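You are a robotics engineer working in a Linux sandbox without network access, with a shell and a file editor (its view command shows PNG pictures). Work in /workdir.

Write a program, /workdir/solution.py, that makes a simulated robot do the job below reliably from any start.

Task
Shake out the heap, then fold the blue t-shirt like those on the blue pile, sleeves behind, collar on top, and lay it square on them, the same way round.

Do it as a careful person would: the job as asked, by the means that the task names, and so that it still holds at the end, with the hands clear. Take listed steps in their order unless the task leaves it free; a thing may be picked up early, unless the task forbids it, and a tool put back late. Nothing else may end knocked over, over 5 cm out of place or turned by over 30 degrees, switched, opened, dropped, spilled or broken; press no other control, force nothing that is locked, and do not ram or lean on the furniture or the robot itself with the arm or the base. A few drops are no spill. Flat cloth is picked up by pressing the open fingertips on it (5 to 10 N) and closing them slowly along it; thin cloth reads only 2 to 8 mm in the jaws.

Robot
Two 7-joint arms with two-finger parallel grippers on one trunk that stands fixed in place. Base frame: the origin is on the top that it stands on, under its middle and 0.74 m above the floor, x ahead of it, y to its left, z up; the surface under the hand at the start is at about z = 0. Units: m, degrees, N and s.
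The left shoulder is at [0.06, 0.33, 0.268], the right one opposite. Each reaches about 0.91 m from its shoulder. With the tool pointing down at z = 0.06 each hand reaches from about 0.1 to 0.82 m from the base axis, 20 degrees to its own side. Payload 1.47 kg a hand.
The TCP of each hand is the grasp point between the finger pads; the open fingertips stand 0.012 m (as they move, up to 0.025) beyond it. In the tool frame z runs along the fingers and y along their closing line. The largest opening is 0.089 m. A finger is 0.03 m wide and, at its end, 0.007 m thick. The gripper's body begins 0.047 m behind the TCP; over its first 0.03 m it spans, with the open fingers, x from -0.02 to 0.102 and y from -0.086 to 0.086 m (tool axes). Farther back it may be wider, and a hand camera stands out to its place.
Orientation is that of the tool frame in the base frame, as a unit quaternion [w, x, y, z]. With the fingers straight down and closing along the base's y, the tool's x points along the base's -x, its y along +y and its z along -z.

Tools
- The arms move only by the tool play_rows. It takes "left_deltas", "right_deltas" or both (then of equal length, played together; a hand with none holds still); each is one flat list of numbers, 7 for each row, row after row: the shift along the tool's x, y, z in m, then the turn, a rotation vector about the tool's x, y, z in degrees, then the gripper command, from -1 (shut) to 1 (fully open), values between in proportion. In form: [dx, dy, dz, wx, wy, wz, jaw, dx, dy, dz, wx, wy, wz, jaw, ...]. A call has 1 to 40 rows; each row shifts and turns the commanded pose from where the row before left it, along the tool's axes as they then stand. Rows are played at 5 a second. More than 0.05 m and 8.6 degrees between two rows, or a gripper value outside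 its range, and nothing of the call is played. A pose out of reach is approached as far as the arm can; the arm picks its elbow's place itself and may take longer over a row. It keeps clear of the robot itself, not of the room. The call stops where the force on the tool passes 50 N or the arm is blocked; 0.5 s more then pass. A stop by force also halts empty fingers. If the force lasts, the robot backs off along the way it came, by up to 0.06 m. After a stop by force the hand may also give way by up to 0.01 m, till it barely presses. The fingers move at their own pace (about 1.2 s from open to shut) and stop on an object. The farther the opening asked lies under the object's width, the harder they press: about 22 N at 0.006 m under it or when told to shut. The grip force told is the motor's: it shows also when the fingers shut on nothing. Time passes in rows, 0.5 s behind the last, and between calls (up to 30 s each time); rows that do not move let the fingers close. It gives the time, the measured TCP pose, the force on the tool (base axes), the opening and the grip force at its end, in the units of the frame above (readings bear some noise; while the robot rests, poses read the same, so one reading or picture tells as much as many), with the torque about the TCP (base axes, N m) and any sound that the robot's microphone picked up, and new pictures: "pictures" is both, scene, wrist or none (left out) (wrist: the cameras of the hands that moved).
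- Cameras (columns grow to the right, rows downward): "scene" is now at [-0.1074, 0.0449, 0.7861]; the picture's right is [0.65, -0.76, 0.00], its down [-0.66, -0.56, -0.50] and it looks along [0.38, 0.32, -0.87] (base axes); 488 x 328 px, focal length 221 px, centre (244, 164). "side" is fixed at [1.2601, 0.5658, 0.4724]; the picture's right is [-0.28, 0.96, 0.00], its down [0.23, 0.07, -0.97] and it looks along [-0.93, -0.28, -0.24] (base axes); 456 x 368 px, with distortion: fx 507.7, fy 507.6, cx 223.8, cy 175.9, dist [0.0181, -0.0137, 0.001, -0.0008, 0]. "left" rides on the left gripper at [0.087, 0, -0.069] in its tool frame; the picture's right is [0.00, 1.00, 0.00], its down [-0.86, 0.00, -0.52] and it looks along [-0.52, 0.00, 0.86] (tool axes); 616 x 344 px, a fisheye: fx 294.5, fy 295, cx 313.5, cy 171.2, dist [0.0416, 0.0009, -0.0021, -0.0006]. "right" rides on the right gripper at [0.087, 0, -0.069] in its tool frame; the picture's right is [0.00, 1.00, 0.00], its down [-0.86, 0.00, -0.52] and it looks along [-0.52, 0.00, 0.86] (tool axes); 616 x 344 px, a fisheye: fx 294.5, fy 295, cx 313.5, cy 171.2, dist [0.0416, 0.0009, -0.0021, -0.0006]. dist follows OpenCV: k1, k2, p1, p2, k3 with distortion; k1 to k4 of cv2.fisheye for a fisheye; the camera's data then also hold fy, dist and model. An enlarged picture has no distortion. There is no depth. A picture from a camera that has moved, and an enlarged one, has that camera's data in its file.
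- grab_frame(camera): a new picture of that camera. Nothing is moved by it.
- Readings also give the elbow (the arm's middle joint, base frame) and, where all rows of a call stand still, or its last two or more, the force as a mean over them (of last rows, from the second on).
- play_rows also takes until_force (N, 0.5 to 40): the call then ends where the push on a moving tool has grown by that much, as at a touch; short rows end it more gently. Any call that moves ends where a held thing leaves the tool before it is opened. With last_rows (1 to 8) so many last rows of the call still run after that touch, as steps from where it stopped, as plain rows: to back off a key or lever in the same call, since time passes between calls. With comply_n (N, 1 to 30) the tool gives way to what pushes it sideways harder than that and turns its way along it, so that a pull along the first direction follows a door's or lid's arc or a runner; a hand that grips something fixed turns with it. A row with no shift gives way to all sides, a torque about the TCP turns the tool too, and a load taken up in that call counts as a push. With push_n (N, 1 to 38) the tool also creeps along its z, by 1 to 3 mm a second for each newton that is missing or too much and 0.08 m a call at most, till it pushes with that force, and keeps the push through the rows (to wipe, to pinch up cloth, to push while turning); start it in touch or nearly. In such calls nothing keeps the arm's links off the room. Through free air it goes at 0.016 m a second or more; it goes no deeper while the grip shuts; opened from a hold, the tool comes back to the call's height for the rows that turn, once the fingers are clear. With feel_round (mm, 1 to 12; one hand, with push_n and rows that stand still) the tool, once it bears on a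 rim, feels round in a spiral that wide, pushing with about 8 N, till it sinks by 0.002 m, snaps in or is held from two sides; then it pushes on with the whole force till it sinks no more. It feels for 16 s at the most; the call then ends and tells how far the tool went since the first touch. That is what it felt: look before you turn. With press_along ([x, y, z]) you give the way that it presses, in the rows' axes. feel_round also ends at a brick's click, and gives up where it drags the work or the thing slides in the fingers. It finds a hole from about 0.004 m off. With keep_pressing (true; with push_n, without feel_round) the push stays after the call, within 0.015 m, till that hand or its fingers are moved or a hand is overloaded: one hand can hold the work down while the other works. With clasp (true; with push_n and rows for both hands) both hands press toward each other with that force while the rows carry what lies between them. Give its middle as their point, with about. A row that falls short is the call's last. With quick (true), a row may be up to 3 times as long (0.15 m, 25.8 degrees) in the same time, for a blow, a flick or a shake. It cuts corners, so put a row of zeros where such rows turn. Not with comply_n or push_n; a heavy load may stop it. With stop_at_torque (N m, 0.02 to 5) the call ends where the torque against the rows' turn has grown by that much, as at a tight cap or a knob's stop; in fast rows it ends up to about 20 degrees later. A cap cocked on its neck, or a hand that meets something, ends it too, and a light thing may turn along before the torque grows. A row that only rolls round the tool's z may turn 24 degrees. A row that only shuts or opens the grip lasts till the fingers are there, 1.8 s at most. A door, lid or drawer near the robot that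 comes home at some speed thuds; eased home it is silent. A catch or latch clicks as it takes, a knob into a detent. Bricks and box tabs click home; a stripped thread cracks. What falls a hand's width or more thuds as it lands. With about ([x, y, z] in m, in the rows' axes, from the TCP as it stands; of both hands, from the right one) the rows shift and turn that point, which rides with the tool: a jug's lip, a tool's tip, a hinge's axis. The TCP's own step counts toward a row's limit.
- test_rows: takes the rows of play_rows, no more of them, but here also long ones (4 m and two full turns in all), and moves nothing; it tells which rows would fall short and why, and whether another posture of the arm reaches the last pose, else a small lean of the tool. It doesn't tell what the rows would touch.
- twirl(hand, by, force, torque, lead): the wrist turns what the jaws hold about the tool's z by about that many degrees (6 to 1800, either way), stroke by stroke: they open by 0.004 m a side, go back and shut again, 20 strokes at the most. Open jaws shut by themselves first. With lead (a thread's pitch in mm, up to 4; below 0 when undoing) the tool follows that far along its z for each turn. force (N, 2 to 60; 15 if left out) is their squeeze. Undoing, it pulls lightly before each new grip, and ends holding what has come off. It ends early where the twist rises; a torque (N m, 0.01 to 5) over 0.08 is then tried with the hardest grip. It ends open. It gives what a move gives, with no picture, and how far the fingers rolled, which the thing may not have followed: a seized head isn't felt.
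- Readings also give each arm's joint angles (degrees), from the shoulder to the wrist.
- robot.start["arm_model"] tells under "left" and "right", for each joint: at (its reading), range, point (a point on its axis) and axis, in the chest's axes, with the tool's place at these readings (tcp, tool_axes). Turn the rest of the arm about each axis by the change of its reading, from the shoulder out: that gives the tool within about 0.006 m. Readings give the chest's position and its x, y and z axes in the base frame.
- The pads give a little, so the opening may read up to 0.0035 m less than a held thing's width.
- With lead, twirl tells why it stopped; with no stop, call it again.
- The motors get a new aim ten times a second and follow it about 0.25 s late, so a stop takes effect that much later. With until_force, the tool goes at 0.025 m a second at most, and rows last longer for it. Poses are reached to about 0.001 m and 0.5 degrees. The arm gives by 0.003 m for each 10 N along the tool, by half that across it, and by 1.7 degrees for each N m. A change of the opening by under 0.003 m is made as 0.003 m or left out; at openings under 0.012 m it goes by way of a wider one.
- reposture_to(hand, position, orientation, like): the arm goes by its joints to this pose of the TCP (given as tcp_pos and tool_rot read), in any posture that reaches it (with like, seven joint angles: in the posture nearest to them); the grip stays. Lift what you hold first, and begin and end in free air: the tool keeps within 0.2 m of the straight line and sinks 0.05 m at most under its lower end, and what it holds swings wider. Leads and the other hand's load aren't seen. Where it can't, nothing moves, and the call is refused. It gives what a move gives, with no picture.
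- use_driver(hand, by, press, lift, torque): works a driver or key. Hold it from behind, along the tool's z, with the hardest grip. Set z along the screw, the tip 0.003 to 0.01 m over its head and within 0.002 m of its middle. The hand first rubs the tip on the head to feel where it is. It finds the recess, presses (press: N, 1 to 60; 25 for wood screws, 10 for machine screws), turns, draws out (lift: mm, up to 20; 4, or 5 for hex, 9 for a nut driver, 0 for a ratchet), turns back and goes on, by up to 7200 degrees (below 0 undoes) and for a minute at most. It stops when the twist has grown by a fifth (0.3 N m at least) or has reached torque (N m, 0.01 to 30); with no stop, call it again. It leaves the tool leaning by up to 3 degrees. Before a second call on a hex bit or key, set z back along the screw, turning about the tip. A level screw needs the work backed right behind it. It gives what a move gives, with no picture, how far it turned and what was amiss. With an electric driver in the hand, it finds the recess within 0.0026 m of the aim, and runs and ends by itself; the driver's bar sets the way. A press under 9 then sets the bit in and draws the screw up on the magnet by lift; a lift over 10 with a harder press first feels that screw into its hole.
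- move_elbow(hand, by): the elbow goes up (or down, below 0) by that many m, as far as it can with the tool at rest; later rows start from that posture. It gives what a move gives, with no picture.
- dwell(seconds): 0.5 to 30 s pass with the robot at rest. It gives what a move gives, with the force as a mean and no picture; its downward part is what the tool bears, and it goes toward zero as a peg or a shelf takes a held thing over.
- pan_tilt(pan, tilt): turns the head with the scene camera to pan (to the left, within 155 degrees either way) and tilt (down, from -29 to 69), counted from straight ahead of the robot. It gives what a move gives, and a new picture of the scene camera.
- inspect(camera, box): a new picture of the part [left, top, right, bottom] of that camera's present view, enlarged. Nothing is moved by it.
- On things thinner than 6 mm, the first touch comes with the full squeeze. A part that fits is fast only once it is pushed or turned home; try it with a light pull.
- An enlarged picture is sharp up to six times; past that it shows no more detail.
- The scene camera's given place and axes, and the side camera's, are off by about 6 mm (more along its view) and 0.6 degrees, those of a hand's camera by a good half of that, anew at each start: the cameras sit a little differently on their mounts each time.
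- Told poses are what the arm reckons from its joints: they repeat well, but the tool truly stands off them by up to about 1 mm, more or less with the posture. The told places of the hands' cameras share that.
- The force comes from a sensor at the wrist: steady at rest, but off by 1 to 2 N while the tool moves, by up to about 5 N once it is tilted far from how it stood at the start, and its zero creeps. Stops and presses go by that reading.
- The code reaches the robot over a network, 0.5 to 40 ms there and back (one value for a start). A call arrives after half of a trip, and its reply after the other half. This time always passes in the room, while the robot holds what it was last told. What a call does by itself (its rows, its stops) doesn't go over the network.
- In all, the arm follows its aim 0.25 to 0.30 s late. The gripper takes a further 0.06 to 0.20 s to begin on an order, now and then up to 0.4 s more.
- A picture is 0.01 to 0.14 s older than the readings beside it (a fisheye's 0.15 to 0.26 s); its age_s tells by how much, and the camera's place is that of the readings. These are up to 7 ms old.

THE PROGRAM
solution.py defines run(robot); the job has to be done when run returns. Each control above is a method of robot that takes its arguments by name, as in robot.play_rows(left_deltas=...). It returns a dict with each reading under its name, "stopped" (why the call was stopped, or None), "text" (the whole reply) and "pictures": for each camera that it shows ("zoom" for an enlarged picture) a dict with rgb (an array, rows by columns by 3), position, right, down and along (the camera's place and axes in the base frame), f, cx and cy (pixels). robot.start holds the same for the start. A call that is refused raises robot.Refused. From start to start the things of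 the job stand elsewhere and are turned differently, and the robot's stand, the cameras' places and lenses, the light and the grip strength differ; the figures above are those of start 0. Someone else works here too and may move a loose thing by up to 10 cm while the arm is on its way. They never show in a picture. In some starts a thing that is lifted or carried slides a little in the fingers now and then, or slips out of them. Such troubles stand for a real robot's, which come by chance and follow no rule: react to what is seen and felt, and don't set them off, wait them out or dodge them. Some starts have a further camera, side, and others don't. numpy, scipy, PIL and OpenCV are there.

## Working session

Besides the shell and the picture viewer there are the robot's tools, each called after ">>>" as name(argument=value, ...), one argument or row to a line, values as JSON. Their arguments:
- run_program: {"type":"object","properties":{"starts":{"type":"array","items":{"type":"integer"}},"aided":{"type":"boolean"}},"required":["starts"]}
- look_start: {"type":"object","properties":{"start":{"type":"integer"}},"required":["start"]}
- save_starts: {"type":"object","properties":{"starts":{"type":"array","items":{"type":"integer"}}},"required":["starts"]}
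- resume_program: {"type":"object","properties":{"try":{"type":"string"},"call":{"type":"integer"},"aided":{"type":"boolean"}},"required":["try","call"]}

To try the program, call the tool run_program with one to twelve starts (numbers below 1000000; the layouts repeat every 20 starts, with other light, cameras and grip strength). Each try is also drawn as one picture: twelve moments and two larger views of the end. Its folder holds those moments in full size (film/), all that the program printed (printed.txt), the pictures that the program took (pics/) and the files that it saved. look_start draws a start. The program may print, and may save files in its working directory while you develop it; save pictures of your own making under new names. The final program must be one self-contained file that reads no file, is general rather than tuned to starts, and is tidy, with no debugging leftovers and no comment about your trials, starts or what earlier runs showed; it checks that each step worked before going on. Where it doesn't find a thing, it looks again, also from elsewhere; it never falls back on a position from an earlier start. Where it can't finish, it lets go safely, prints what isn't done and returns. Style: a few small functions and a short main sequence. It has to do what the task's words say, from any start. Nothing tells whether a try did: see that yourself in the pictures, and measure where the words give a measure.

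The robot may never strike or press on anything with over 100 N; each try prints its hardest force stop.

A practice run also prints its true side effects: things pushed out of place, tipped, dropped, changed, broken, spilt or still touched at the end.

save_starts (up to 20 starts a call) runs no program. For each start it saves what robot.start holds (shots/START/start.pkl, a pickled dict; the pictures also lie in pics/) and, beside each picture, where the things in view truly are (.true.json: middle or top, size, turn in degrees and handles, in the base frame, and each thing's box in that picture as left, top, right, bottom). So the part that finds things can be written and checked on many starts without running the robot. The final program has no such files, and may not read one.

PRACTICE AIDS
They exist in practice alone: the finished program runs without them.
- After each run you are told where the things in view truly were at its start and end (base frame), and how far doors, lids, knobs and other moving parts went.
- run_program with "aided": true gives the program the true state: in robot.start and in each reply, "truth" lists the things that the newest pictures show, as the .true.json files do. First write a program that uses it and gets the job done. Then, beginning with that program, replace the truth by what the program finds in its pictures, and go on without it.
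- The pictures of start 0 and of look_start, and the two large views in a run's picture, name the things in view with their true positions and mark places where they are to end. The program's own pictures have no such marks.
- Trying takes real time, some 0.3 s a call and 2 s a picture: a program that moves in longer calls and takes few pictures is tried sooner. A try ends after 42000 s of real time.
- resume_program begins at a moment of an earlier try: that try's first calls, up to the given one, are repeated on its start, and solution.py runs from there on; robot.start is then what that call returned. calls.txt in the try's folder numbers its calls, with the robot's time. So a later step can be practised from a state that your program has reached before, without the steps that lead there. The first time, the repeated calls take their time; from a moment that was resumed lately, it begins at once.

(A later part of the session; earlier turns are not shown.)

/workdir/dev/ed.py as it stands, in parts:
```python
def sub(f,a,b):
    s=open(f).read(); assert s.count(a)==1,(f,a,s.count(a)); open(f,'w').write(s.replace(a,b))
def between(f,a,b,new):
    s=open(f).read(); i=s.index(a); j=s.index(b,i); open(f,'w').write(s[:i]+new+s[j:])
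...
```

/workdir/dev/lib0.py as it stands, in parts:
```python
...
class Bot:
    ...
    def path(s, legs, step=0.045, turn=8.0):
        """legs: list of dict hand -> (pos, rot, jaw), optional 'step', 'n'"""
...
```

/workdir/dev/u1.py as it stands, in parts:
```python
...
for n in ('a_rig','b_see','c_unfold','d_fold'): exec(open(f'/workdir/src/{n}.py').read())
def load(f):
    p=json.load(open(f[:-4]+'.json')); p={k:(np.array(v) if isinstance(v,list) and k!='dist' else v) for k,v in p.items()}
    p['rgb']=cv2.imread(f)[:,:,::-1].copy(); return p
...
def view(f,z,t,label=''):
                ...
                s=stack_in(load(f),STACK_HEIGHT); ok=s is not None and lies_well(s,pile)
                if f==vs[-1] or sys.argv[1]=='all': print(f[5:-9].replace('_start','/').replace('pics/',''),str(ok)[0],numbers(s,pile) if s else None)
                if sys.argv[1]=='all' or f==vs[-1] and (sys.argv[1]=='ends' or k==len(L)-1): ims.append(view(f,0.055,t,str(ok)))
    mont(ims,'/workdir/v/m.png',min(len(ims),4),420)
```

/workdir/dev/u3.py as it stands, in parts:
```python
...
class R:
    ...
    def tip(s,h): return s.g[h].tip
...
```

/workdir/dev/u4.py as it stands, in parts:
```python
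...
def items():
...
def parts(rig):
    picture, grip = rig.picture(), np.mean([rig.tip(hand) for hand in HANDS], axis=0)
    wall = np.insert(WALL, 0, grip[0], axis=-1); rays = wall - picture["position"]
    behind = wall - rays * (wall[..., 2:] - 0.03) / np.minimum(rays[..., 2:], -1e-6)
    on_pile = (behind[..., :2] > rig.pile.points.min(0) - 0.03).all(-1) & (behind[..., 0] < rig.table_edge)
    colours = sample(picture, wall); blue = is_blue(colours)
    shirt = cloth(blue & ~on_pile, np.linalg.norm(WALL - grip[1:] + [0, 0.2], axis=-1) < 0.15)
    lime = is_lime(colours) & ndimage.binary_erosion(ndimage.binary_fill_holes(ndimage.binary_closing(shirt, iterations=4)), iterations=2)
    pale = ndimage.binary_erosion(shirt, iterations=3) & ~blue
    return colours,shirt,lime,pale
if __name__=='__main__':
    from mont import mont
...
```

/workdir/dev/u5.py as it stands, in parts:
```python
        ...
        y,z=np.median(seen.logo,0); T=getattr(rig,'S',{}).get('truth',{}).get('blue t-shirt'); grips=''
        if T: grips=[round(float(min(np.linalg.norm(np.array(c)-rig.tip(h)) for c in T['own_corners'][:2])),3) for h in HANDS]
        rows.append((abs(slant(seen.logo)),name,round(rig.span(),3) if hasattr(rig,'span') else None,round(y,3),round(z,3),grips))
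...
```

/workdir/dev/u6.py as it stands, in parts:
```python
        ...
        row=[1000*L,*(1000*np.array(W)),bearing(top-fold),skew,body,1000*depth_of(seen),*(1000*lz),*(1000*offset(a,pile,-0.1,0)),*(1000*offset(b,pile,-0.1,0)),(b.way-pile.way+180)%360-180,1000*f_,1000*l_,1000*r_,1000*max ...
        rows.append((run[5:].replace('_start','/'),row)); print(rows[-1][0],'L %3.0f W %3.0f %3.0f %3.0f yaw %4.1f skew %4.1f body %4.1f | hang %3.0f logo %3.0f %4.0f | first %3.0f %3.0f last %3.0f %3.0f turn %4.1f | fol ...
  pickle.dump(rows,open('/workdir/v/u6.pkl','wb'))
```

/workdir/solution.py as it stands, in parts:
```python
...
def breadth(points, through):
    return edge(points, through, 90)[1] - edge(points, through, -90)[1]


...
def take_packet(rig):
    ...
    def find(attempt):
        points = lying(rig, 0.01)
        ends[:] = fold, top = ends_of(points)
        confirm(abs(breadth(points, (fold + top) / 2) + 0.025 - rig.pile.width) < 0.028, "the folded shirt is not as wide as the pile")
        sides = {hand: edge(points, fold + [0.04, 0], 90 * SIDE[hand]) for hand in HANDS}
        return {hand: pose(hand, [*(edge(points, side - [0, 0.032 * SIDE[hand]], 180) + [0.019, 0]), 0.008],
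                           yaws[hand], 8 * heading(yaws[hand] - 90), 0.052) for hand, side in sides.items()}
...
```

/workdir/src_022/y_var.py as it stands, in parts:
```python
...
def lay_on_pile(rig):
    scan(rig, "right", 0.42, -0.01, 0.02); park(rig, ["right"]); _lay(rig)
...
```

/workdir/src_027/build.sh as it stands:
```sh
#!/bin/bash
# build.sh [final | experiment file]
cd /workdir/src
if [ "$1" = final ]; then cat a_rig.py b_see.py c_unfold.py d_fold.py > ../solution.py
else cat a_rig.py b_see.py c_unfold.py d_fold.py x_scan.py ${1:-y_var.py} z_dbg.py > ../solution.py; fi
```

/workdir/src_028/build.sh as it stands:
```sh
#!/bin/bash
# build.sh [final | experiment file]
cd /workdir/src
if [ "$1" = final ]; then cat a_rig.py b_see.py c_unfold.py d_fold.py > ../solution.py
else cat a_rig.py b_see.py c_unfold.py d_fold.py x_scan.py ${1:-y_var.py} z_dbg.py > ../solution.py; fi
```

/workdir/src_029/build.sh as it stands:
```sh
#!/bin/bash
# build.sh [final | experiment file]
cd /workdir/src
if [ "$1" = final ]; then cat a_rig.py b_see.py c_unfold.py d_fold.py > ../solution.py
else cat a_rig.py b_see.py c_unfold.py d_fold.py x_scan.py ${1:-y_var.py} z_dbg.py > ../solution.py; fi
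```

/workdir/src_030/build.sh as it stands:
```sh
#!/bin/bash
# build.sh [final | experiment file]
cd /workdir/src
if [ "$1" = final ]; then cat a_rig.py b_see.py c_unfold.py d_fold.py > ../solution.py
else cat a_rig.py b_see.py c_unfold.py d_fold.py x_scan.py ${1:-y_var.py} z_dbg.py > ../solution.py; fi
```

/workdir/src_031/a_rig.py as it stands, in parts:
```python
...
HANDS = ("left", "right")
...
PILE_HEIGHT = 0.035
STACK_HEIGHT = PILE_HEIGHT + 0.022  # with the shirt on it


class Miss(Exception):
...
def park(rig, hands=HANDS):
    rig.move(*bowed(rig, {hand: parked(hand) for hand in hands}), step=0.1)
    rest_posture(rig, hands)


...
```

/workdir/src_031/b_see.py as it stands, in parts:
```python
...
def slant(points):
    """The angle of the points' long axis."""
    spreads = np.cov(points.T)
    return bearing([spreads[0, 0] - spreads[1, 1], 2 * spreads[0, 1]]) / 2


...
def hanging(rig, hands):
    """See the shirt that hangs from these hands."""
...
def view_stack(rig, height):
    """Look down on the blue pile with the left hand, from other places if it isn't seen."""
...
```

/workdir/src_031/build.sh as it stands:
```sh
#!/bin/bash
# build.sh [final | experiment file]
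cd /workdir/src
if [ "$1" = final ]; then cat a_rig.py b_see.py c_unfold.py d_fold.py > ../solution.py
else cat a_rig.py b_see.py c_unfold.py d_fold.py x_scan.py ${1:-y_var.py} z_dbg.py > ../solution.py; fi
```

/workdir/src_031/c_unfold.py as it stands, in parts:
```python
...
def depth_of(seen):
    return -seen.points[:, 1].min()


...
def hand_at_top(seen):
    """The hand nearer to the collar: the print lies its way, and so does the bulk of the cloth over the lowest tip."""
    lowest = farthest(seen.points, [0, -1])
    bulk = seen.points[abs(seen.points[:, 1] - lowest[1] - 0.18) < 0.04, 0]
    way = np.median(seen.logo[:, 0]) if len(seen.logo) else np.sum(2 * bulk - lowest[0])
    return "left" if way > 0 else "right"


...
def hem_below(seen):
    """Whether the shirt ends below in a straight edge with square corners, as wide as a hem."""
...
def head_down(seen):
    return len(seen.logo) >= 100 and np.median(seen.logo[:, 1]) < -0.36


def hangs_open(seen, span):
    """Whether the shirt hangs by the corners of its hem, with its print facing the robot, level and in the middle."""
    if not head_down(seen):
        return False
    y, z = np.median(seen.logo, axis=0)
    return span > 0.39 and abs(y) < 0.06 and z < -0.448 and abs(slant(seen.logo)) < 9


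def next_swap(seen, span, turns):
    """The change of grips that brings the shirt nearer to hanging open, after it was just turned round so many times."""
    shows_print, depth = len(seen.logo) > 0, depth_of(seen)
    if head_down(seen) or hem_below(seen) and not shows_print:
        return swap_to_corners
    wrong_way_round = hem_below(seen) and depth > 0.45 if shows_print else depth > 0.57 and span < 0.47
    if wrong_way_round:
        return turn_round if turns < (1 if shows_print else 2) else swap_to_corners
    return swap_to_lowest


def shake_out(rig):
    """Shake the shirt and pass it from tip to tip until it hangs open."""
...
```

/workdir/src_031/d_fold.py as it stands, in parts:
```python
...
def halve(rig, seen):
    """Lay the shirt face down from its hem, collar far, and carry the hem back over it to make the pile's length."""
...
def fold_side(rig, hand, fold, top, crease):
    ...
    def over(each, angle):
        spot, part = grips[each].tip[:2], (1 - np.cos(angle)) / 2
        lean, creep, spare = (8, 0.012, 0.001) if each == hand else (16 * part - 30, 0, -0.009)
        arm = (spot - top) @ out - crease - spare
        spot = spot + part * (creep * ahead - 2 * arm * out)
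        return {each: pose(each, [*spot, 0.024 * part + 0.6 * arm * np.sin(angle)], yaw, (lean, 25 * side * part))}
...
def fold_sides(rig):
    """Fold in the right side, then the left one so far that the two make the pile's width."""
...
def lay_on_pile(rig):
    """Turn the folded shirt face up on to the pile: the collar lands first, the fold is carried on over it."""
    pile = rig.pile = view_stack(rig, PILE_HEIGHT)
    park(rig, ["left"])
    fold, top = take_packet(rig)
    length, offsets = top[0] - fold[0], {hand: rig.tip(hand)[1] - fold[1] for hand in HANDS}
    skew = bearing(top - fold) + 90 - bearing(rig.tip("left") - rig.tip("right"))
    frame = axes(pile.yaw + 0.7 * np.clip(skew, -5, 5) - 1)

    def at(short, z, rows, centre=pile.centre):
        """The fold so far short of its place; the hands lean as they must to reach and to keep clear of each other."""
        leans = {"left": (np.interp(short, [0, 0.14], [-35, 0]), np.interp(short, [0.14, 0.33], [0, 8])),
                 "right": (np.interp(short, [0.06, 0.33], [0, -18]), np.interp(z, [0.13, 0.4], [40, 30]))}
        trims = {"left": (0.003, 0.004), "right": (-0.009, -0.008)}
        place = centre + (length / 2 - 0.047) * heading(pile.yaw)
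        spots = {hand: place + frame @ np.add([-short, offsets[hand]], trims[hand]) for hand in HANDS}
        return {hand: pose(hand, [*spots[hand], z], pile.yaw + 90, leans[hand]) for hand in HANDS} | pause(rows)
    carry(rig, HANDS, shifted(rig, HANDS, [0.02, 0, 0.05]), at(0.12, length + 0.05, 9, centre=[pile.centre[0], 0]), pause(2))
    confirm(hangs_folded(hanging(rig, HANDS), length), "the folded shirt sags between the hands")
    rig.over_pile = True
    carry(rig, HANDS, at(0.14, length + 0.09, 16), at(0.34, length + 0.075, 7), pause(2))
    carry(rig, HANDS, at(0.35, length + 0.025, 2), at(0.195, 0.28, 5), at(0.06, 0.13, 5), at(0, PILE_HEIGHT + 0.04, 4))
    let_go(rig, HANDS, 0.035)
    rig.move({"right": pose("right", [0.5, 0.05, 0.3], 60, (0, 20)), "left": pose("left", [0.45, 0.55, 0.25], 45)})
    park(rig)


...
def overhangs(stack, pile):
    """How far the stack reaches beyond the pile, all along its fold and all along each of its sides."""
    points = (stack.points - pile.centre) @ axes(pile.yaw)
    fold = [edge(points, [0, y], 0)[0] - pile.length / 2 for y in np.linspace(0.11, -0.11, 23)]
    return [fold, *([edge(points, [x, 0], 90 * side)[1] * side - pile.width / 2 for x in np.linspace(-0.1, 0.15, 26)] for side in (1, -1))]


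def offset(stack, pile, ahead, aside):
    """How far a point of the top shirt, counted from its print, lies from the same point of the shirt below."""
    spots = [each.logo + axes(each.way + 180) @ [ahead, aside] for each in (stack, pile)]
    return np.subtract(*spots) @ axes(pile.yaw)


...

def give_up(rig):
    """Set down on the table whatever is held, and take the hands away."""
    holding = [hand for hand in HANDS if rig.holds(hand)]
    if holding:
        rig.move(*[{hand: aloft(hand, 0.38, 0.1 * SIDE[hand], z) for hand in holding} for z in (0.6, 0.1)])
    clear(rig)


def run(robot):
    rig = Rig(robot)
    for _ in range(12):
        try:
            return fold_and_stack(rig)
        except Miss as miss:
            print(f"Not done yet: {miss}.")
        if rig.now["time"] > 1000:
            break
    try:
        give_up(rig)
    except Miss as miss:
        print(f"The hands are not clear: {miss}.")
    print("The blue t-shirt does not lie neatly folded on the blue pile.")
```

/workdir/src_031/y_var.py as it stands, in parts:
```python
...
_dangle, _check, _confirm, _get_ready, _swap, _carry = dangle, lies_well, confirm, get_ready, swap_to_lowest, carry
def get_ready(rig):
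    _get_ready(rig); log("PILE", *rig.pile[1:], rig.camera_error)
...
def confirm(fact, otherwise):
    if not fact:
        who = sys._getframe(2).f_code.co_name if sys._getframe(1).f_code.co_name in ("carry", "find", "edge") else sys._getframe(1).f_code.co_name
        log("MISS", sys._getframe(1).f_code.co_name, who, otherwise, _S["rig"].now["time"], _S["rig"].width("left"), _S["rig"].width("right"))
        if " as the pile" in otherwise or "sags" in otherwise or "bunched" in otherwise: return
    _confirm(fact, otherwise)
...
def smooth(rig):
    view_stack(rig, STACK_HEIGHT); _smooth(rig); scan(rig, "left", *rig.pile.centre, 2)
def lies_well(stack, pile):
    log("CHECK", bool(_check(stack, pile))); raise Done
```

```bash
cd /workdir; python dev/u6.py runs/02[7-9]_* runs/03[01]_* 2>&1 | tail -60
```

```text
029/420 L 356 W 246 264 258 yaw -4.9 skew  2.0 body  1.2 | hang 374 logo  24 -134 | first   2   7 last  11   7 turn  2.7 | fold  -7 L  -2 R  13 st  7 | off 49 pyaw -0.6 px 374 T
029/422 L 362 W 270 276 274 yaw -2.9 skew -1.8 body -2.6 | hang 412 logo  16 -156 | first -17   7 last  -9   6 turn -6.4 | fold   6 L  -1 R  31 st 10 | off 49 pyaw -1.2 px 356 F
029/425 L 359 W 244 248 242 yaw -0.4 skew  1.6 body -2.0 | hang 353 logo   0    0 | first   0  20 last  10  16 turn  0.9 | fold  -1 L  -4 R   1 st  8 | off 49 pyaw  0.2 px 372 T
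029/427 L 352 W 272 268 258 yaw -3.5 skew -1.3 body  2.6 | hang 346 logo   4 -146 | first  -9  -1 last   9  -8 turn  0.4 | fold  -1 L  13 R  10 st  9 | off 49 pyaw  1.4 px 361 T
029/433 L 354 W 262 260 246 yaw -3.6 skew  1.1 body  4.2 | hang 360 logo  -6 -156 | first -14 -16 last  -1 -19 turn  2.3 | fold  -7 L  -0 R  10 st  2 | off 49 pyaw  4.6 px 374 T
029/436 L 356 W 246 258 248 yaw  1.6 skew  4.9 body  2.6 | hang 378 logo  44 -134 | first  -3  31 last  12  24 turn -1.5 | fold   3 L   2 R   4 st  5 | off 49 pyaw -3.6 px 375 T
030/441 L 370 W 252 258 252 yaw -3.5 skew -1.7 body -0.7 | hang 372 logo  -4 -144 | first   6  -4 last   9  -4 turn  0.1 | fold  12 L  -1 R   6 st  5 | off 45 pyaw  7.6 px 374 T
030/443 L 371 W 260 262 260 yaw -1.3 skew -1.3 body  2.6 | hang 369 logo -16 -165 | first -12 -15 last  -5 -22 turn  0.1 | fold   3 L  20 R  10 st 16 | off 45 pyaw  2.9 px 353 F
030/444 L 374 W 250 248 238 yaw -1.4 skew  0.5 body  0.1 | hang 368 logo   4 -164 | first  -8   7 last  -2   2 turn  4.5 | fold  12 L  -4 R  15 st  8 | off 45 pyaw  2.2 px 364 T
030/448 L 365 W 258 254 240 yaw -3.9 skew -1.6 body  2.6 | hang 355 logo  -4 -151 | first  -4  -1 last  -2  -8 turn  0.3 | fold  14 L  -3 R   1 st  7 | off 45 pyaw  0.6 px 387 T
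030/450 L 365 W 264 258 250 yaw -8.0 skew  1.1 body  2.7 | hang 387 logo  15 -157 | first  -7   6 last   4   8 turn  2.0 | fold  15 L  -1 R  11 st  8 | off 45 pyaw  1.8 px 360 T
030/455 L 369 W 264 266 262 yaw -6.0 skew -2.0 body  3.2 | hang 371 logo -17 -163 | first  -8 -14 last   0 -16 turn -3.9 | fold  14 L   5 R  11 st  9 | off 45 pyaw  0.7 px 389 T
031/500 L 365 W 254 254 244 yaw -5.8 skew -1.0 body  2.2 | hang 363 logo   0 -155 | first -11  -3 last  -1 -11 turn  1.8 | fold  -1 L  -2 R  14 st  5 | off 47 pyaw -1.1 px 370 T
031/501 L 368 W 238 254 256 yaw -3.8 skew -1.1 body -2.1 | hang 390 logo   0 -146 | first   7   1 last   6  -3 turn  2.7 | fold  10 L   0 R  25 st 20 | off 47 pyaw  7.0 px 371 F
031/501 L 364 W 262 258 262 yaw -7.4 skew -1.0 body  1.8 | hang 378 logo -12 -162 | first  -6 -10 last  -7 -11 turn  6.0 | fold   2 L  -4 R  12 st 10 | off 47 pyaw  7.5 px 373 T
031/502 L 384 W 268 270 262 yaw -5.4 skew -0.3 body -0.6 | hang 414 logo  13 -158 | first -20  15 last -18  13 turn  0.5 | fold   4 L   3 R  12 st  6 | off 47 pyaw -1.2 px 354 T
031/503 L 374 W 266 276 270 yaw -6.4 skew -2.5 body -2.2 | hang 376 logo -11 -160 | first  -8  -2 last  -7  -4 turn -0.8 | fold   5 L  13 R   4 st 10 | off 47 pyaw  2.1 px 352 T
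031/504 L 366 W 288 266 248 yaw -9.6 skew -6.5 body -2.1 | hang 388 logo   0    0 | first -19 -34 last -16 -39 turn -1.6 | fold   3 L   9 R  16 st  8 | off 47 pyaw  1.7 px 363 F
031/504 L 366 W 248 262 260 yaw -2.7 skew -0.2 body  2.1 | hang 372 logo   4 -144 | first  17   4 last  15   3 turn -0.0 | fold   8 L   6 R  11 st  5 | off 47 pyaw  1.7 px 363 T
031/505 L 362 W 266 264 258 yaw -7.1 skew -0.8 body  1.3 | hang 368 logo  -4 -144 | first  -1  -4 last  -1  -9 turn  2.5 | fold   7 L  -7 R  18 st  7 | off 47 pyaw  0.4 px 375 T
```

```bash
cd /workdir; for r in runs/029_* runs/030_*; do echo $r $(grep "snap.*view_stack" $r/log.txt | awk '{print $NF}' | tail -n +3 | tr '\n' ' '); done; cat dev/hmap.py; python dev/hmap.py 2 800 $(for r in runs/030_*; do ls $r/s*_scan.pkl | head -1; done)
```

```text
runs/029_start420 0.086 0.082 0.081 0.072
runs/029_start422 0.086 0.081 0.081 0.081 0.081 0.074
runs/029_start425 0.088 0.082 0.081 0.074
runs/029_start427 0.09 0.086 0.084 0.084 0.085 0.077
runs/029_start433 0.089 0.087 0.079 0.079 0.079 0.073
runs/029_start436 0.09 0.083 0.082 0.081 0.08 0.075
runs/030_start441 0.089 0.083 0.074
runs/030_start443 0.098 0.088 0.077 0.073
runs/030_start444 0.089 0.082 0.083 0.076
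runs/030_start448 0.088 0.088 0.075
runs/030_start450 0.087 0.087 0.087 0.081
runs/030_start455 0.083 0.083 0.075
"""height maps from pairs of scan pictures: python dev/hmap.py CELLW first_of_pair.pkl ..."""
import sys,pickle,glob,re,os,cv2,numpy as np
from scipy import ndimage as nd
sys.path.insert(0,'/workdir/dev'); from mont import mont
from t14 import project,is_blue
RES=0.0012
def samp(p,X,Y,Z):
    uv=project(p,np.stack([X,Y,Z+0*X],-1)).astype(np.float32)-0.5
    return cv2.remap(np.ascontiguousarray(p['rgb']),uv[...,0],uv[...,1],cv2.INTER_LINEAR)
def hmap(f):
    k=int(re.search(r'/s(\d+)_',f)[1]); g=glob.glob(os.path.dirname(f)+'/s%03d_*'%(k+1))[0]
    S=[pickle.load(open(x,'rb')) for x in(f,g)]; P=[s['pic'] for s in S]
    c=(np.array(P[0]['position'])+P[1]['position'])/2; cx,cy=(c[0]-0.02,c[1]-0.04) if c[1]>0.3 else (c[0]+0.02,c[1])
    X,Y=np.meshgrid(np.arange(cx+0.25,cx-0.23,-RES),np.arange(cy+0.2,cy-0.2,-RES),indexing='ij'); zs=np.arange(-0.008,0.115,0.0015)
    def hp(im): g=np.log(im.astype(np.float32).mean(-1)+8); d=cv2.GaussianBlur(g,(0,0),0.7)-cv2.GaussianBlur(g,(0,0),3); return d/np.sqrt(cv2.GaussianBlur(d*d,(0,0),3)+1e-5)
    sc=np.array([cv2.GaussianBlur(hp(samp(P[0],X,Y,z))*hp(samp(P[1],X,Y,z)),(0,0),5) for z in zs]); sc=nd.gaussian_filter1d(sc,1,axis=0)
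    H=nd.median_filter(zs[sc.argmax(0)],9); Q=sc.max(0); a,b=samp(P[0],X,Y,H),samp(P[1],X,Y,H); im=np.where((Y>cy)[...,None],b,a)
    m=nd.binary_fill_holes(nd.binary_opening(is_blue(a)&is_blue(b),iterations=3)); lab,n=nd.label(m); m=lab==lab[m.shape[0]//2,m.shape[1]//2]
    return X,Y,H,Q,im,m,S[0]['truth']
def draw(f):
    X,Y,H,Q,im,m,T=hmap(f); inner=nd.binary_erosion(m,iterations=5)&(Q>0.25); h=H[inner]; med=np.median(h); t=T.get('blue t-shirt',{})
    txt='med%.0f p5 %.0f p95 %.0f p99 %.0f top%.0f'%tuple(1000*np.array([med,*np.percentile(h,[5,95,99]),t.get('top_z',0)]))
    col=cv2.applyColorMap(np.clip((H-med+0.02)/0.05*255,0,255).astype(np.uint8),cv2.COLORMAP_JET); col[~m|(Q<0.2)]=40
    out=np.hstack([np.clip(im[...,::-1]*1.25,0,255).astype(np.uint8),col]); px=lambda p:(int((Y[0,0]-p[1])/RES),int((X[0,0]-p[0])/RES))
    p=T.get('folded blue t-shirt')
    if p and Y.mean()>0.3:
        a=np.radians(p['yaw']-90); R=np.array([[np.cos(a),-np.sin(a)],[np.sin(a),np.cos(a)]])
        cv2.polylines(out,[np.array([px(p['centre'][:2]+R@v) for v in([.18,.143],[.18,-.143],[-.18,-.143],[-.18,.143])])],True,(0,255,255),1)
    name=re.search(r'(\d+)_start(\d+)/s(\d+)',f); name='%s_%s/%s'%name.groups(); print(name,txt)
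    cv2.putText(out,name+' '+txt,(3,18),0,0.62,(0,255,255),2); return out
if __name__=='__main__': mont([draw(f) for f in sys.argv[3:]],'/workdir/v/m.png',int(sys.argv[1]),int(sys.argv[2]))
030_441/030 med61 p5 47 p95 71 p99 73 top74
030_443/031 med59 p5 19 p95 68 p99 71 top73
030_444/035 med56 p5 44 p95 68 p99 74 top76
030_448/028 med62 p5 44 p95 70 p99 71 top75
030_450/032 med53 p5 40 p95 67 p99 70 top81
030_455/030 med65 p5 47 p95 76 p99 77 top75
```

View /workdir/v/m.png

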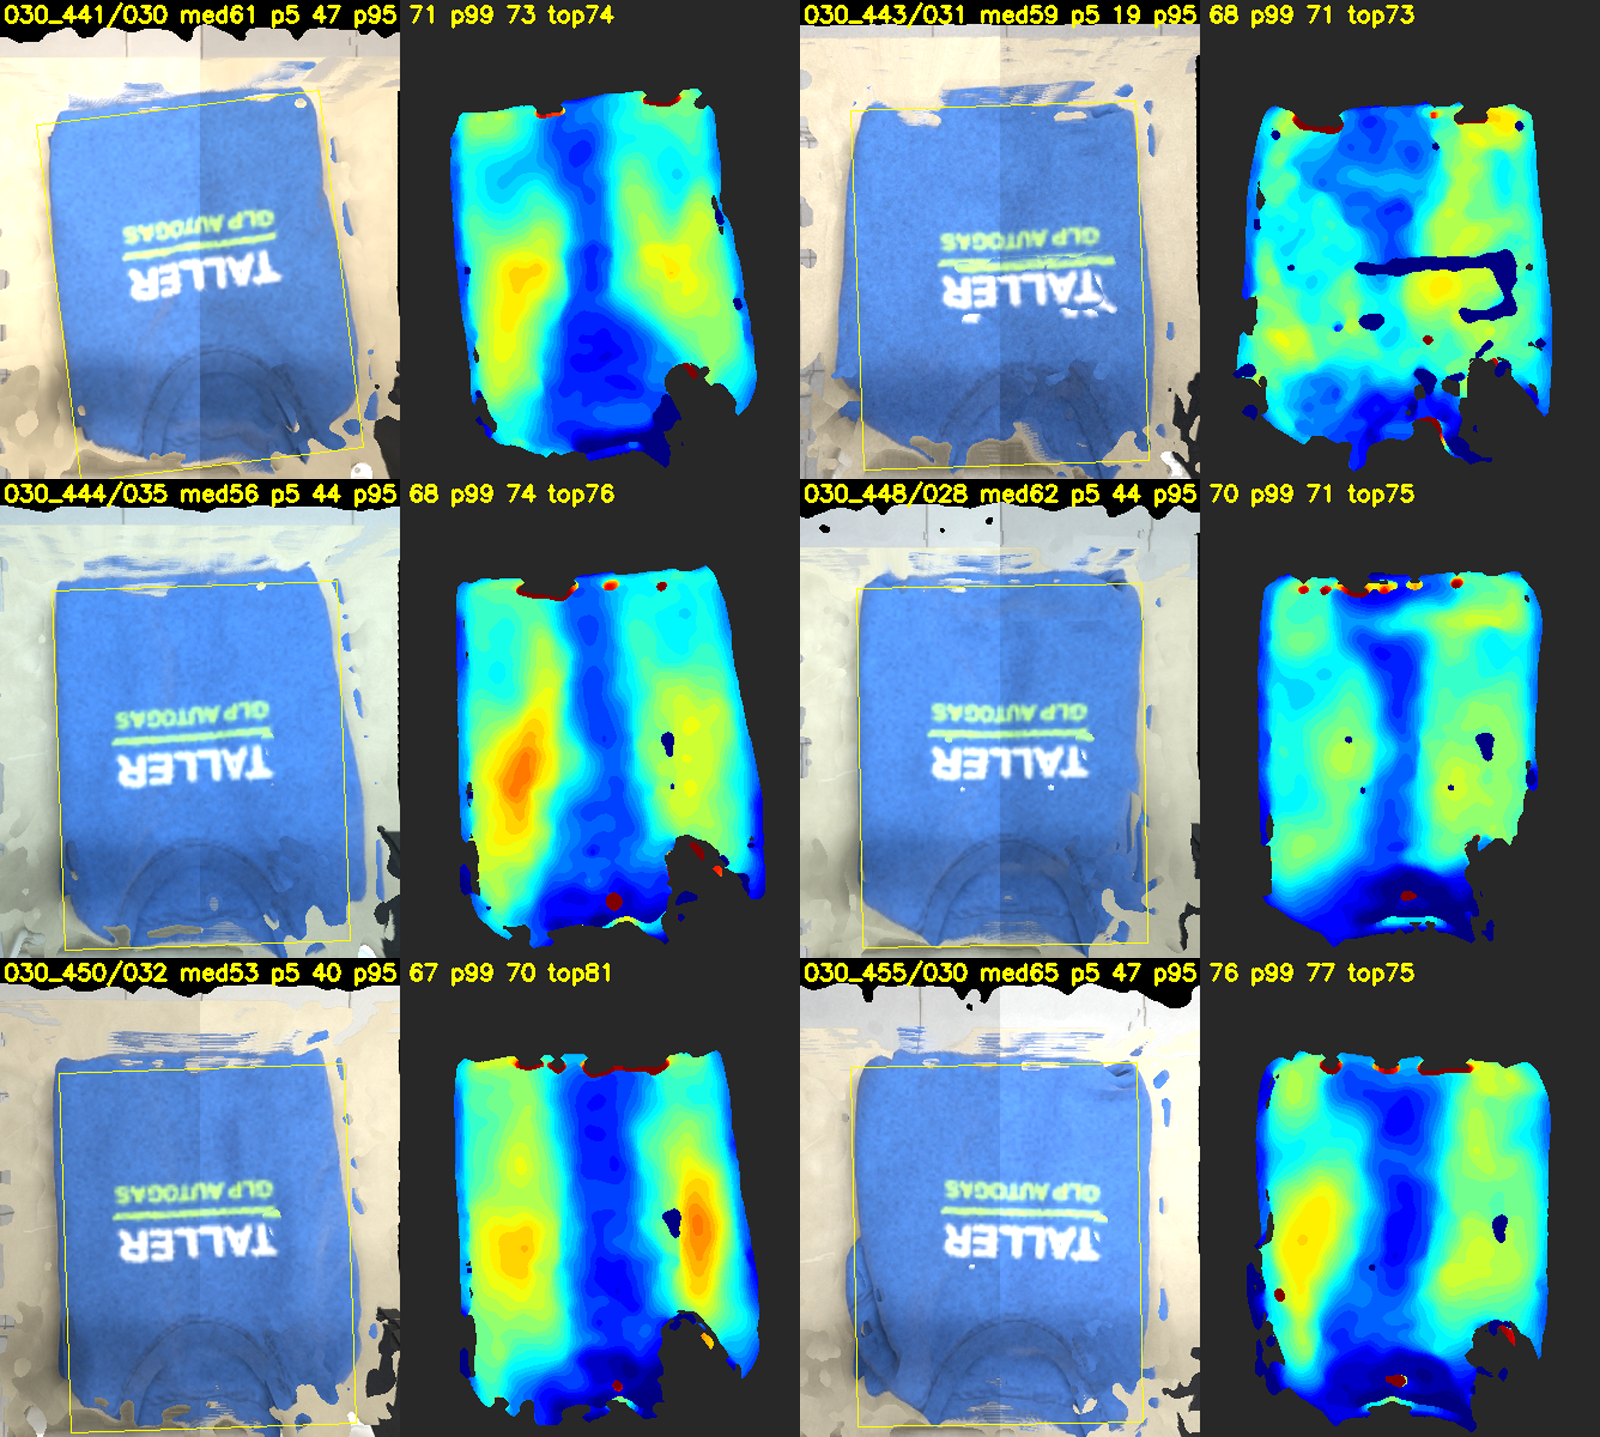

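```bash
cd /workdir; cat > dev/u7.py <<'E'
from u4 import *
import pickle,os
out={}
for name,rig in items():
    try: seen=hanging(rig,HANDS)
    except Miss: continue
    span=rig.span() if hasattr(rig,'span') else 0.41
    T=getattr(rig,'S',{}).get('truth',{}).get('blue t-shirt'); g=''
    if T: g=''.join('HHTT'[int(np.argmin([np.linalg.norm(np.array(c)-rig.tip(h)) for c in T['own_corners']]))] for h in HANDS)
    out[name]=('open' if hangs_open(seen,span) else next_swap(seen,span,0).__name__,len(seen.logo)>0,hand_at_top(seen),bool(hem_below(seen)),round(depth_of(seen),3),round(span,3),g)
if os.path.exists('v/u7.pkl') and len(sys.argv)<2:
    old=pickle.load(open('v/u7.pkl','rb'))
    for k in out:
        if k in old and old[k][:3]!=out[k][:3]: print(k,old[k],'->',out[k][:4])
else:
    pickle.dump(out,open('v/u7.pkl','wb'))
    for k,v in sorted(out.items(),key=lambda kv:kv[1][4]):
        if v[3] and v[4]>0.57: print(k,v)
E
python dev/u7.py base
```

```text
022/88/s011 ('swap_to_corners', True, 'left', True, np.float64(0.573), np.float64(0.409), 'HH')
031/501/349 ('turn_round', True, 'left', True, np.float64(0.58), 0.41, '')
029/422/s023 ('swap_to_corners', False, 'left', True, np.float64(0.581), np.float64(0.416), 'TT')
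020/69/s021 ('swap_to_corners', False, 'left', True, np.float64(0.588), np.float64(0.639), 'TT')
025/212/s017 ('swap_to_corners', False, 'left', True, np.float64(0.588), np.float64(0.46), 'TT')
031/502/086 ('swap_to_corners', False, 'right', True, np.float64(0.588), 0.41, '')
027/302/s011 ('swap_to_corners', True, 'right', True, np.float64(0.589), np.float64(0.373), 'HH')
022/88/s015 ('turn_round', True, 'right', True, np.float64(0.593), np.float64(0.392), 'TT')
025/219/s023 ('turn_round', True, 'right', True, np.float64(0.593), np.float64(0.447), 'TT')
026/211/s013 ('swap_to_corners', False, 'right', True, np.float64(0.596), np.float64(0.442), 'TT')
023/106/s022 ('swap_to_corners', False, 'right', True, np.float64(0.604), np.float64(0.43), 'TT')
019/50/s011 ('swap_to_corners', False, 'right', True, np.float64(0.611), np.float64(0.479), 'TT')
019/40/s011 ('swap_to_corners', False, 'right', True, np.float64(0.626), np.float64(0.49), 'TT')
019/49/s016 ('swap_to_corners', False, 'right', True, np.float64(0.627), np.float64(0.483), 'TT')
019/43/s013 ('swap_to_corners', False, 'right', True, np.float64(0.633), np.float64(0.484), 'TT')
019/41/s011 ('swap_to_corners', False, 'right', True, np.float64(0.636), np.float64(0.482), 'TT')
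022/97/s011 ('swap_to_corners', True, 'left', True, np.float64(0.645), np.float64(0.37), 'HH')
028/406/s021 ('open', True, 'left', True, np.float64(0.645), np.float64(0.418), 'HH')
019/52/s011 ('swap_to_corners', False, 'right', True, np.float64(0.648), np.float64(0.481), 'TT')
025/214/s016 ('open', True, 'left', True, np.float64(0.648), np.float64(0.398), 'HH')
026/216/s018 ('open', True, 'left', True, np.float64(0.648), np.float64(0.417), 'HH')
022/94/s017 ('open', True, 'left', True, np.float64(0.652), np.float64(0.413), 'HH')
025/208/s016 ('open', True, 'left', True, np.float64(0.652), np.float64(0.412), 'HH')
030/450/s014 ('open', True, 'right', True, np.float64(0.652), np.float64(0.418), 'HH')
031/505/096 ('open', True, 'right', True, np.float64(0.652), 0.41, '')
023/100/s014 ('open', True, 'right', True, np.float64(0.653), np.float64(0.409), 'HH')
023/103/s016 ('open', True, 'right', True, np.float64(0.655), np.float64(0.419), 'HH')
020/64/s012 ('swap_to_corners', True, 'left', True, np.float64(0.656), np.float64(0.386), 'HH')
024/7/s016 ('open', True, 'left', True, np.float64(0.656), np.float64(0.416), 'HH')
031/501/335 ('swap_to_corners', True, 'right', True, np.float64(0.656), 0.41, '')
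024/2/s016 ('open', True, 'left', True, np.float64(0.657), np.float64(0.392), 'HH')
027/308/s016 ('open', True, 'left', True, np.float64(0.664), np.float64(0.41), 'HH')
023/104/s016 ('open', True, 'left', True, np.float64(0.668), np.float64(0.411), 'HH')
024/17/s016 ('open', True, 'left', True, np.float64(0.668), np.float64(0.413), 'HH')
029/427/s018 ('open', True, 'left', True, np.float64(0.669), np.float64(0.411), 'HH')
028/401/s014 ('open', True, 'right', True, np.float64(0.677), np.float64(0.422), 'HH')
023/106/s016 ('swap_to_corners', False, 'right', True, np.float64(0.684), np.float64(0.4), 'TT')
030/441/s014 ('open', True, 'left', True, np.float64(0.688), np.float64(0.426), 'HH')
```

```bash
cd /workdir; python - <<'E'
import sys; sys.path.insert(0,'dev')
from ed import *
sub(B,'''    pale = ndimage.binary_erosion(shirt, iterations=3) & ~blue
    logo = lime if lime.sum() > 30 else pale & (pale.sum() > 150)
''','''    white = ndimage.binary_erosion(shirt, iterations=3) & ~blue & (colours[..., 1] > 1.7 * ndimage.minimum_filter(colours[..., 1] + 1.0, 5))
    logo = lime if lime.sum() > 30 else white & (white.sum() > 100)
''')
sub(C,"abs(slant(seen.logo)) < 9","abs(slant(seen.logo)) < 13")
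sub(C,'''    if head_down(seen) or hem_below(seen) and not shows_print:
        return swap_to_corners
    wrong_way_round = hem_below(seen) and depth > 0.45 if''','''    upright = hem_below(seen) and (depth < 0.62 or span > 0.44)
    if head_down(seen) or upright and not shows_print:
        return swap_to_corners
    wrong_way_round = upright and depth > 0.45 if''')
sub(D,"(16 * part - 30, 0, -0.009)","(16 * part - 30, 0, -0.011)")
sub(D,"np.clip(skew, -5, 5) - 1)","np.clip(skew, -5, 5) - 1.6)")
between(D,"def lies_well(","def give_up(",'''def untidiness(stack, pile):
    """The worst of the laid shirt's faults, as a share of what a neat fold allows."""
    sides = overhangs(stack, pile)
    fold, left, right = (np.percentile(side, 90) for side in sides)
    sticking_out = max(max(side) - np.median(side) for side in sides)
    ahead, aside = np.abs([offset(stack, pile, x, 0) - [0.004, 0] for x in (0, -0.1)]).max(0)
    turn = abs((stack.way - pile.way + 180) % 360 - 180)
    return max(fold / 0.025, max(left, right) / 0.023, (left + right) / 0.025, sticking_out / 0.015,
               len(stack.creases) / 200, ahead / 0.022, aside / 0.025, turn / 7.5)


def fold_and_stack(rig):
    """Do the whole job; while there is time to do it again, a fold that is only just neat enough is not kept."""
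    if rig.pile is None:
        get_ready(rig)
    halve(rig, shake_out(rig))
    fold_sides(rig)
    lay_on_pile(rig)
    smooth(rig)
    stack = view_stack(rig, STACK_HEIGHT)
    park(rig, ["left"])
    allowed = np.interp(rig.now["time"] / PATIENCE, [0.35, 0.75], [0.82, 1])
    confirm(untidiness(stack, rig.pile) < allowed, "the shirt does not lie like those on the pile")


''')
sub(D,'rig.now["time"] > 1000','rig.now["time"] > PATIENCE')
sub(A,"STACK_HEIGHT = PILE_HEIGHT + 0.022  # with the shirt on it\n","STACK_HEIGHT = PILE_HEIGHT + 0.022  # with the shirt on it\nPATIENCE = 1200  # seconds after which the job is not begun again\n")
for f in ('dev/u1.py',):
    s=open(f).read().replace("def load(f):","def lies_well(s,p): return untidiness(s,p)<1\ndef load(f):",1).replace("str(ok)[0],numbers","'%.2f'%untidiness(s,pile) if s else None,numbers").replace("view(f,0.055,t,str(ok))","view(f,0.05,t,'%.2f'%untidiness(s,pile) if s else '')"); open(f,'w').write(s)
s=open('dev/u6.py').read().replace("str(lies_well(b,pile))[0]","'%.2f'%untidiness(b,pile)"); open('dev/u6.py','w').write(s)
s=open('src/y_var.py').read().replace("lies_well","untidiness").replace("bool(_check(stack, pile))","float(_check(stack, pile))"); open('src/y_var.py','w').write(s)
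E
python dev/u7.py; python dev/u6.py runs/029_* runs/03[01]_* | awk '{print $1,$NF}' | tr '\n' ';'
```

```text
023/106/s016 ('swap_to_corners', False, 'right', True, np.float64(0.684), np.float64(0.4), 'TT') -> ('turn_round', False, 'right', True)
025/212/s014 ('swap_to_corners', True, 'right', False, np.float64(0.668), np.float64(0.412), 'HH') -> ('open', True, 'right', False)
027/309/s025 ('swap_to_lowest', True, 'left', False, np.float64(0.348), np.float64(0.565), 'HT') -> ('swap_to_lowest', False, 'right', False)
031/501/083 ('swap_to_corners', True, 'left', False, np.float64(0.66), 0.41, '') -> ('open', True, 'left', False)
031/501/250 ('swap_to_corners', True, 'right', False, np.float64(0.656), 0.41, '') -> ('open', True, 'right', False)
031/501/335 ('swap_to_corners', True, 'right', True, np.float64(0.656), 0.41, '') -> ('turn_round', False, 'left', True)
029/420 0.56;029/422 1.33;029/425 0.69;029/427 0.90;029/433 0.77;029/436 0.95;030/441 0.49;030/443 1.21;030/444 0.67;030/448 0.55;030/450 0.60;030/455 0.92;031/500 0.62;031/501 1.33;031/501 0.79;031/502 0.99;031/503 0.67;031/504 1.69;031/504 0.67;031/505 0.78;
```

```bash
cd /workdir; python - <<'E'
import sys; sys.path.insert(0,'dev')
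from ed import *
sub(D,'''        confirm(abs(breadth(points, (fold + top) / 2) + 0.025 - rig.pile.width) < 0.028, "the folded shirt is not as wide as the pile")
''','''        for part in 0.15, 0.5, 0.75:
            confirm(abs(breadth(points, fold + part * (top - fold)) + 0.026 - rig.pile.width) < 0.029,
                    "the folded shirt is not as wide as the pile")
''')
E
bash src/build.sh; SP=0.68 TOP=42/s011 timeout 500 python dev/t16.py "[0.36,0.52,2]" 2>&1 | grep -v snap | cut -c1-170 | tail -42; bash src/build.sh final; python -m pyflakes solution.py 2>&1 | head; python -c "import runpy; runpy.run_path('solution.py')"; awk '{ if (length($0)>135) print FILENAME": "FNR" "length($0) }' solution.py
```

```text
swap_to_lowest t=51.9 w=0.005,0.005 ->None span=0.698 y=0.104 z=-0.390 hand=right other=left
swap_to_lowest t=51.9 w=0.005,0.005 ->None
spread t=60.1 w=0.005,0.005 ->None span=0.339
swap_to_lowest t=71.3 w=0.005,0.005 ->None span=0.418 y=-0.008 z=-0.638 hand=left other=right
swap_to_lowest t=71.3 w=0.005,0.005 ->None
spread t=83.3 w=0.005,0.005 ->None span=0.375
trail t=90.1 w=0.005,0.005 ->None span=0.620 depth=0.448 heights=[0.296,0.261] rest=(0.240,0.050) beyond=0.672 _=0
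swap_to_corners t=96.6 w=0.005,0.005 ->None left=[0.168,-0.466] right=[-0.252,-0.434] tilt=0.018 depth=0.448
spread t=102.8 w=0.005,0.005 ->None span=0.433
trail t=111.1 w=0.005,0.005 ->None span=0.391 depth=0.710 heights=0.427 rest=(0.220,0.300) beyond=0.672 _=1
halve t=119.2 w=0.045000002,0.045000002 ->None depth=0.710 more=0.012 fold=[0.22,-0.001] span=0.411 yaw=0.000
ends_of t=119.2 w=0.045000002,0.045000002 ->([0.236,-0.015],[0.601,-0.047]) inside=[0.274,-0.028] fold=[0.236,-0.015]
fold_sides t=149.0 w=0.039999981999999996,0.039999981999999996 ->None fold=[0.236,-0.015] top=[0.601,-0.047] middle=[0.418,-0.031] half=0.140 excess=0.009
ends_of t=151.0 w=0.089,0.039999981999999996 ->([0.226,-0.012],[0.589,-0.047]) inside=[0.266,-0.019] fold=[0.226,-0.012]
breadth t=151.0 w=0.089,0.039999981999999996 ->0.272 through=[0.28,-0.017]
breadth t=151.0 w=0.089,0.039999981999999996 ->0.278 through=[0.408,-0.03]
breadth t=151.0 w=0.089,0.039999981999999996 ->0.268 through=[0.498,-0.038]
GRIPS 0.005 0.005
GRIPS 0.005 0.005
firm_up t=170.2 w=0.005,0.005 ->None _=1 thin=(left,right)
take_packet t=170.2 w=0.005,0.005 ->([0.226,-0.012],[0.589,-0.047]) ends=([0.226,-0.012],[0.589,-0.047]) yaws=(82,120)
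GRIPS 0.005 0.005
hangs_folded t=173.1 w=0.005,0.005 ->True length=0.363 top=0.012 bottom=-0.368
GRIPS 0.005 0.005
GRIPS 0.005 0.005
lay_on_pile t=187.5 w=0.0350000065,0.0350000065 ->None fold=[0.226,-0.012] top=[0.589,-0.047] skew=-2.159 frame=[[1.0,0.019],[-0.019,1.0]] length=0.363 offsets=(0.102,-0.
wants_stroke t=196.6 w=0.089,0.0350000065 ->True side=1 beyond=-0.005
wants_stroke t=196.6 w=0.089,0.0350000065 ->True side=-1 beyond=-0.015
wants_stroke t=205.0 w=0.089,0.0350000065 ->True side=1 beyond=-0.005
wants_stroke t=205.0 w=0.089,0.0350000065 ->True side=-1 beyond=-0.015
wants_stroke t=213.4 w=0.089,0.0350000065 ->True side=1 beyond=-0.005
wants_stroke t=213.4 w=0.089,0.0350000065 ->True side=-1 beyond=-0.015
wants_stroke t=221.8 w=0.089,0.0350000065 ->True side=1 beyond=-0.005
wants_stroke t=221.8 w=0.089,0.0350000065 ->True side=-1 beyond=-0.015
  slow stroke 212 rows 45.400
TOP _
untidiness t=278.7 w=0.089,0.0350000065 ->1.019 fold=-0.004 left=-0.003 right=-0.006 sticking_out=0.015 ahead=0.003 aside=0.002 turn=0.419
CHECK 1.019
untidiness t=278.7 w=0.089,0.0350000065 ->None
ABORT _ 278.700
wall 22.205

python3.13: No module named pyflakes
solution.py: 406 138
solution.py: 407 140
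solution.py: 893 139
```

```bash
cd /workdir; awk '{ if (length($0)>128) print FNR": "$0 }' solution.py
```

```text
154:             reply = self.call("play_rows", **{hand + "_deltas": self.deltas(hand, poses) for hand, poses in part.items()}, **options)
235:         return {hand: grip._replace(tip=grip.tip + [0, 0, height + abs(grip.rot.as_matrix()[2, :2]) @ [0.013, 0.4 * grip.width]])
406:     lime = is_lime(colours) & ndimage.binary_erosion(ndimage.binary_fill_holes(ndimage.binary_closing(shirt, iterations=4)), iterations=2)
407:     white = ndimage.binary_erosion(shirt, iterations=3) & ~blue & (colours[..., 1] > 1.7 * ndimage.minimum_filter(colours[..., 1] + 1.0, 5))
433:     return Stack(points, axes(yaw) @ (low + high) / 2, yaw, *(high - low), logo, way + slant(TABLE[ink] @ axes(way + 90)), creases)
893:     return [fold, *([edge(points, [x, 0], 90 * side)[1] * side - pile.width / 2 for x in np.linspace(-0.1, 0.15, 26)] for side in (1, -1))]
```

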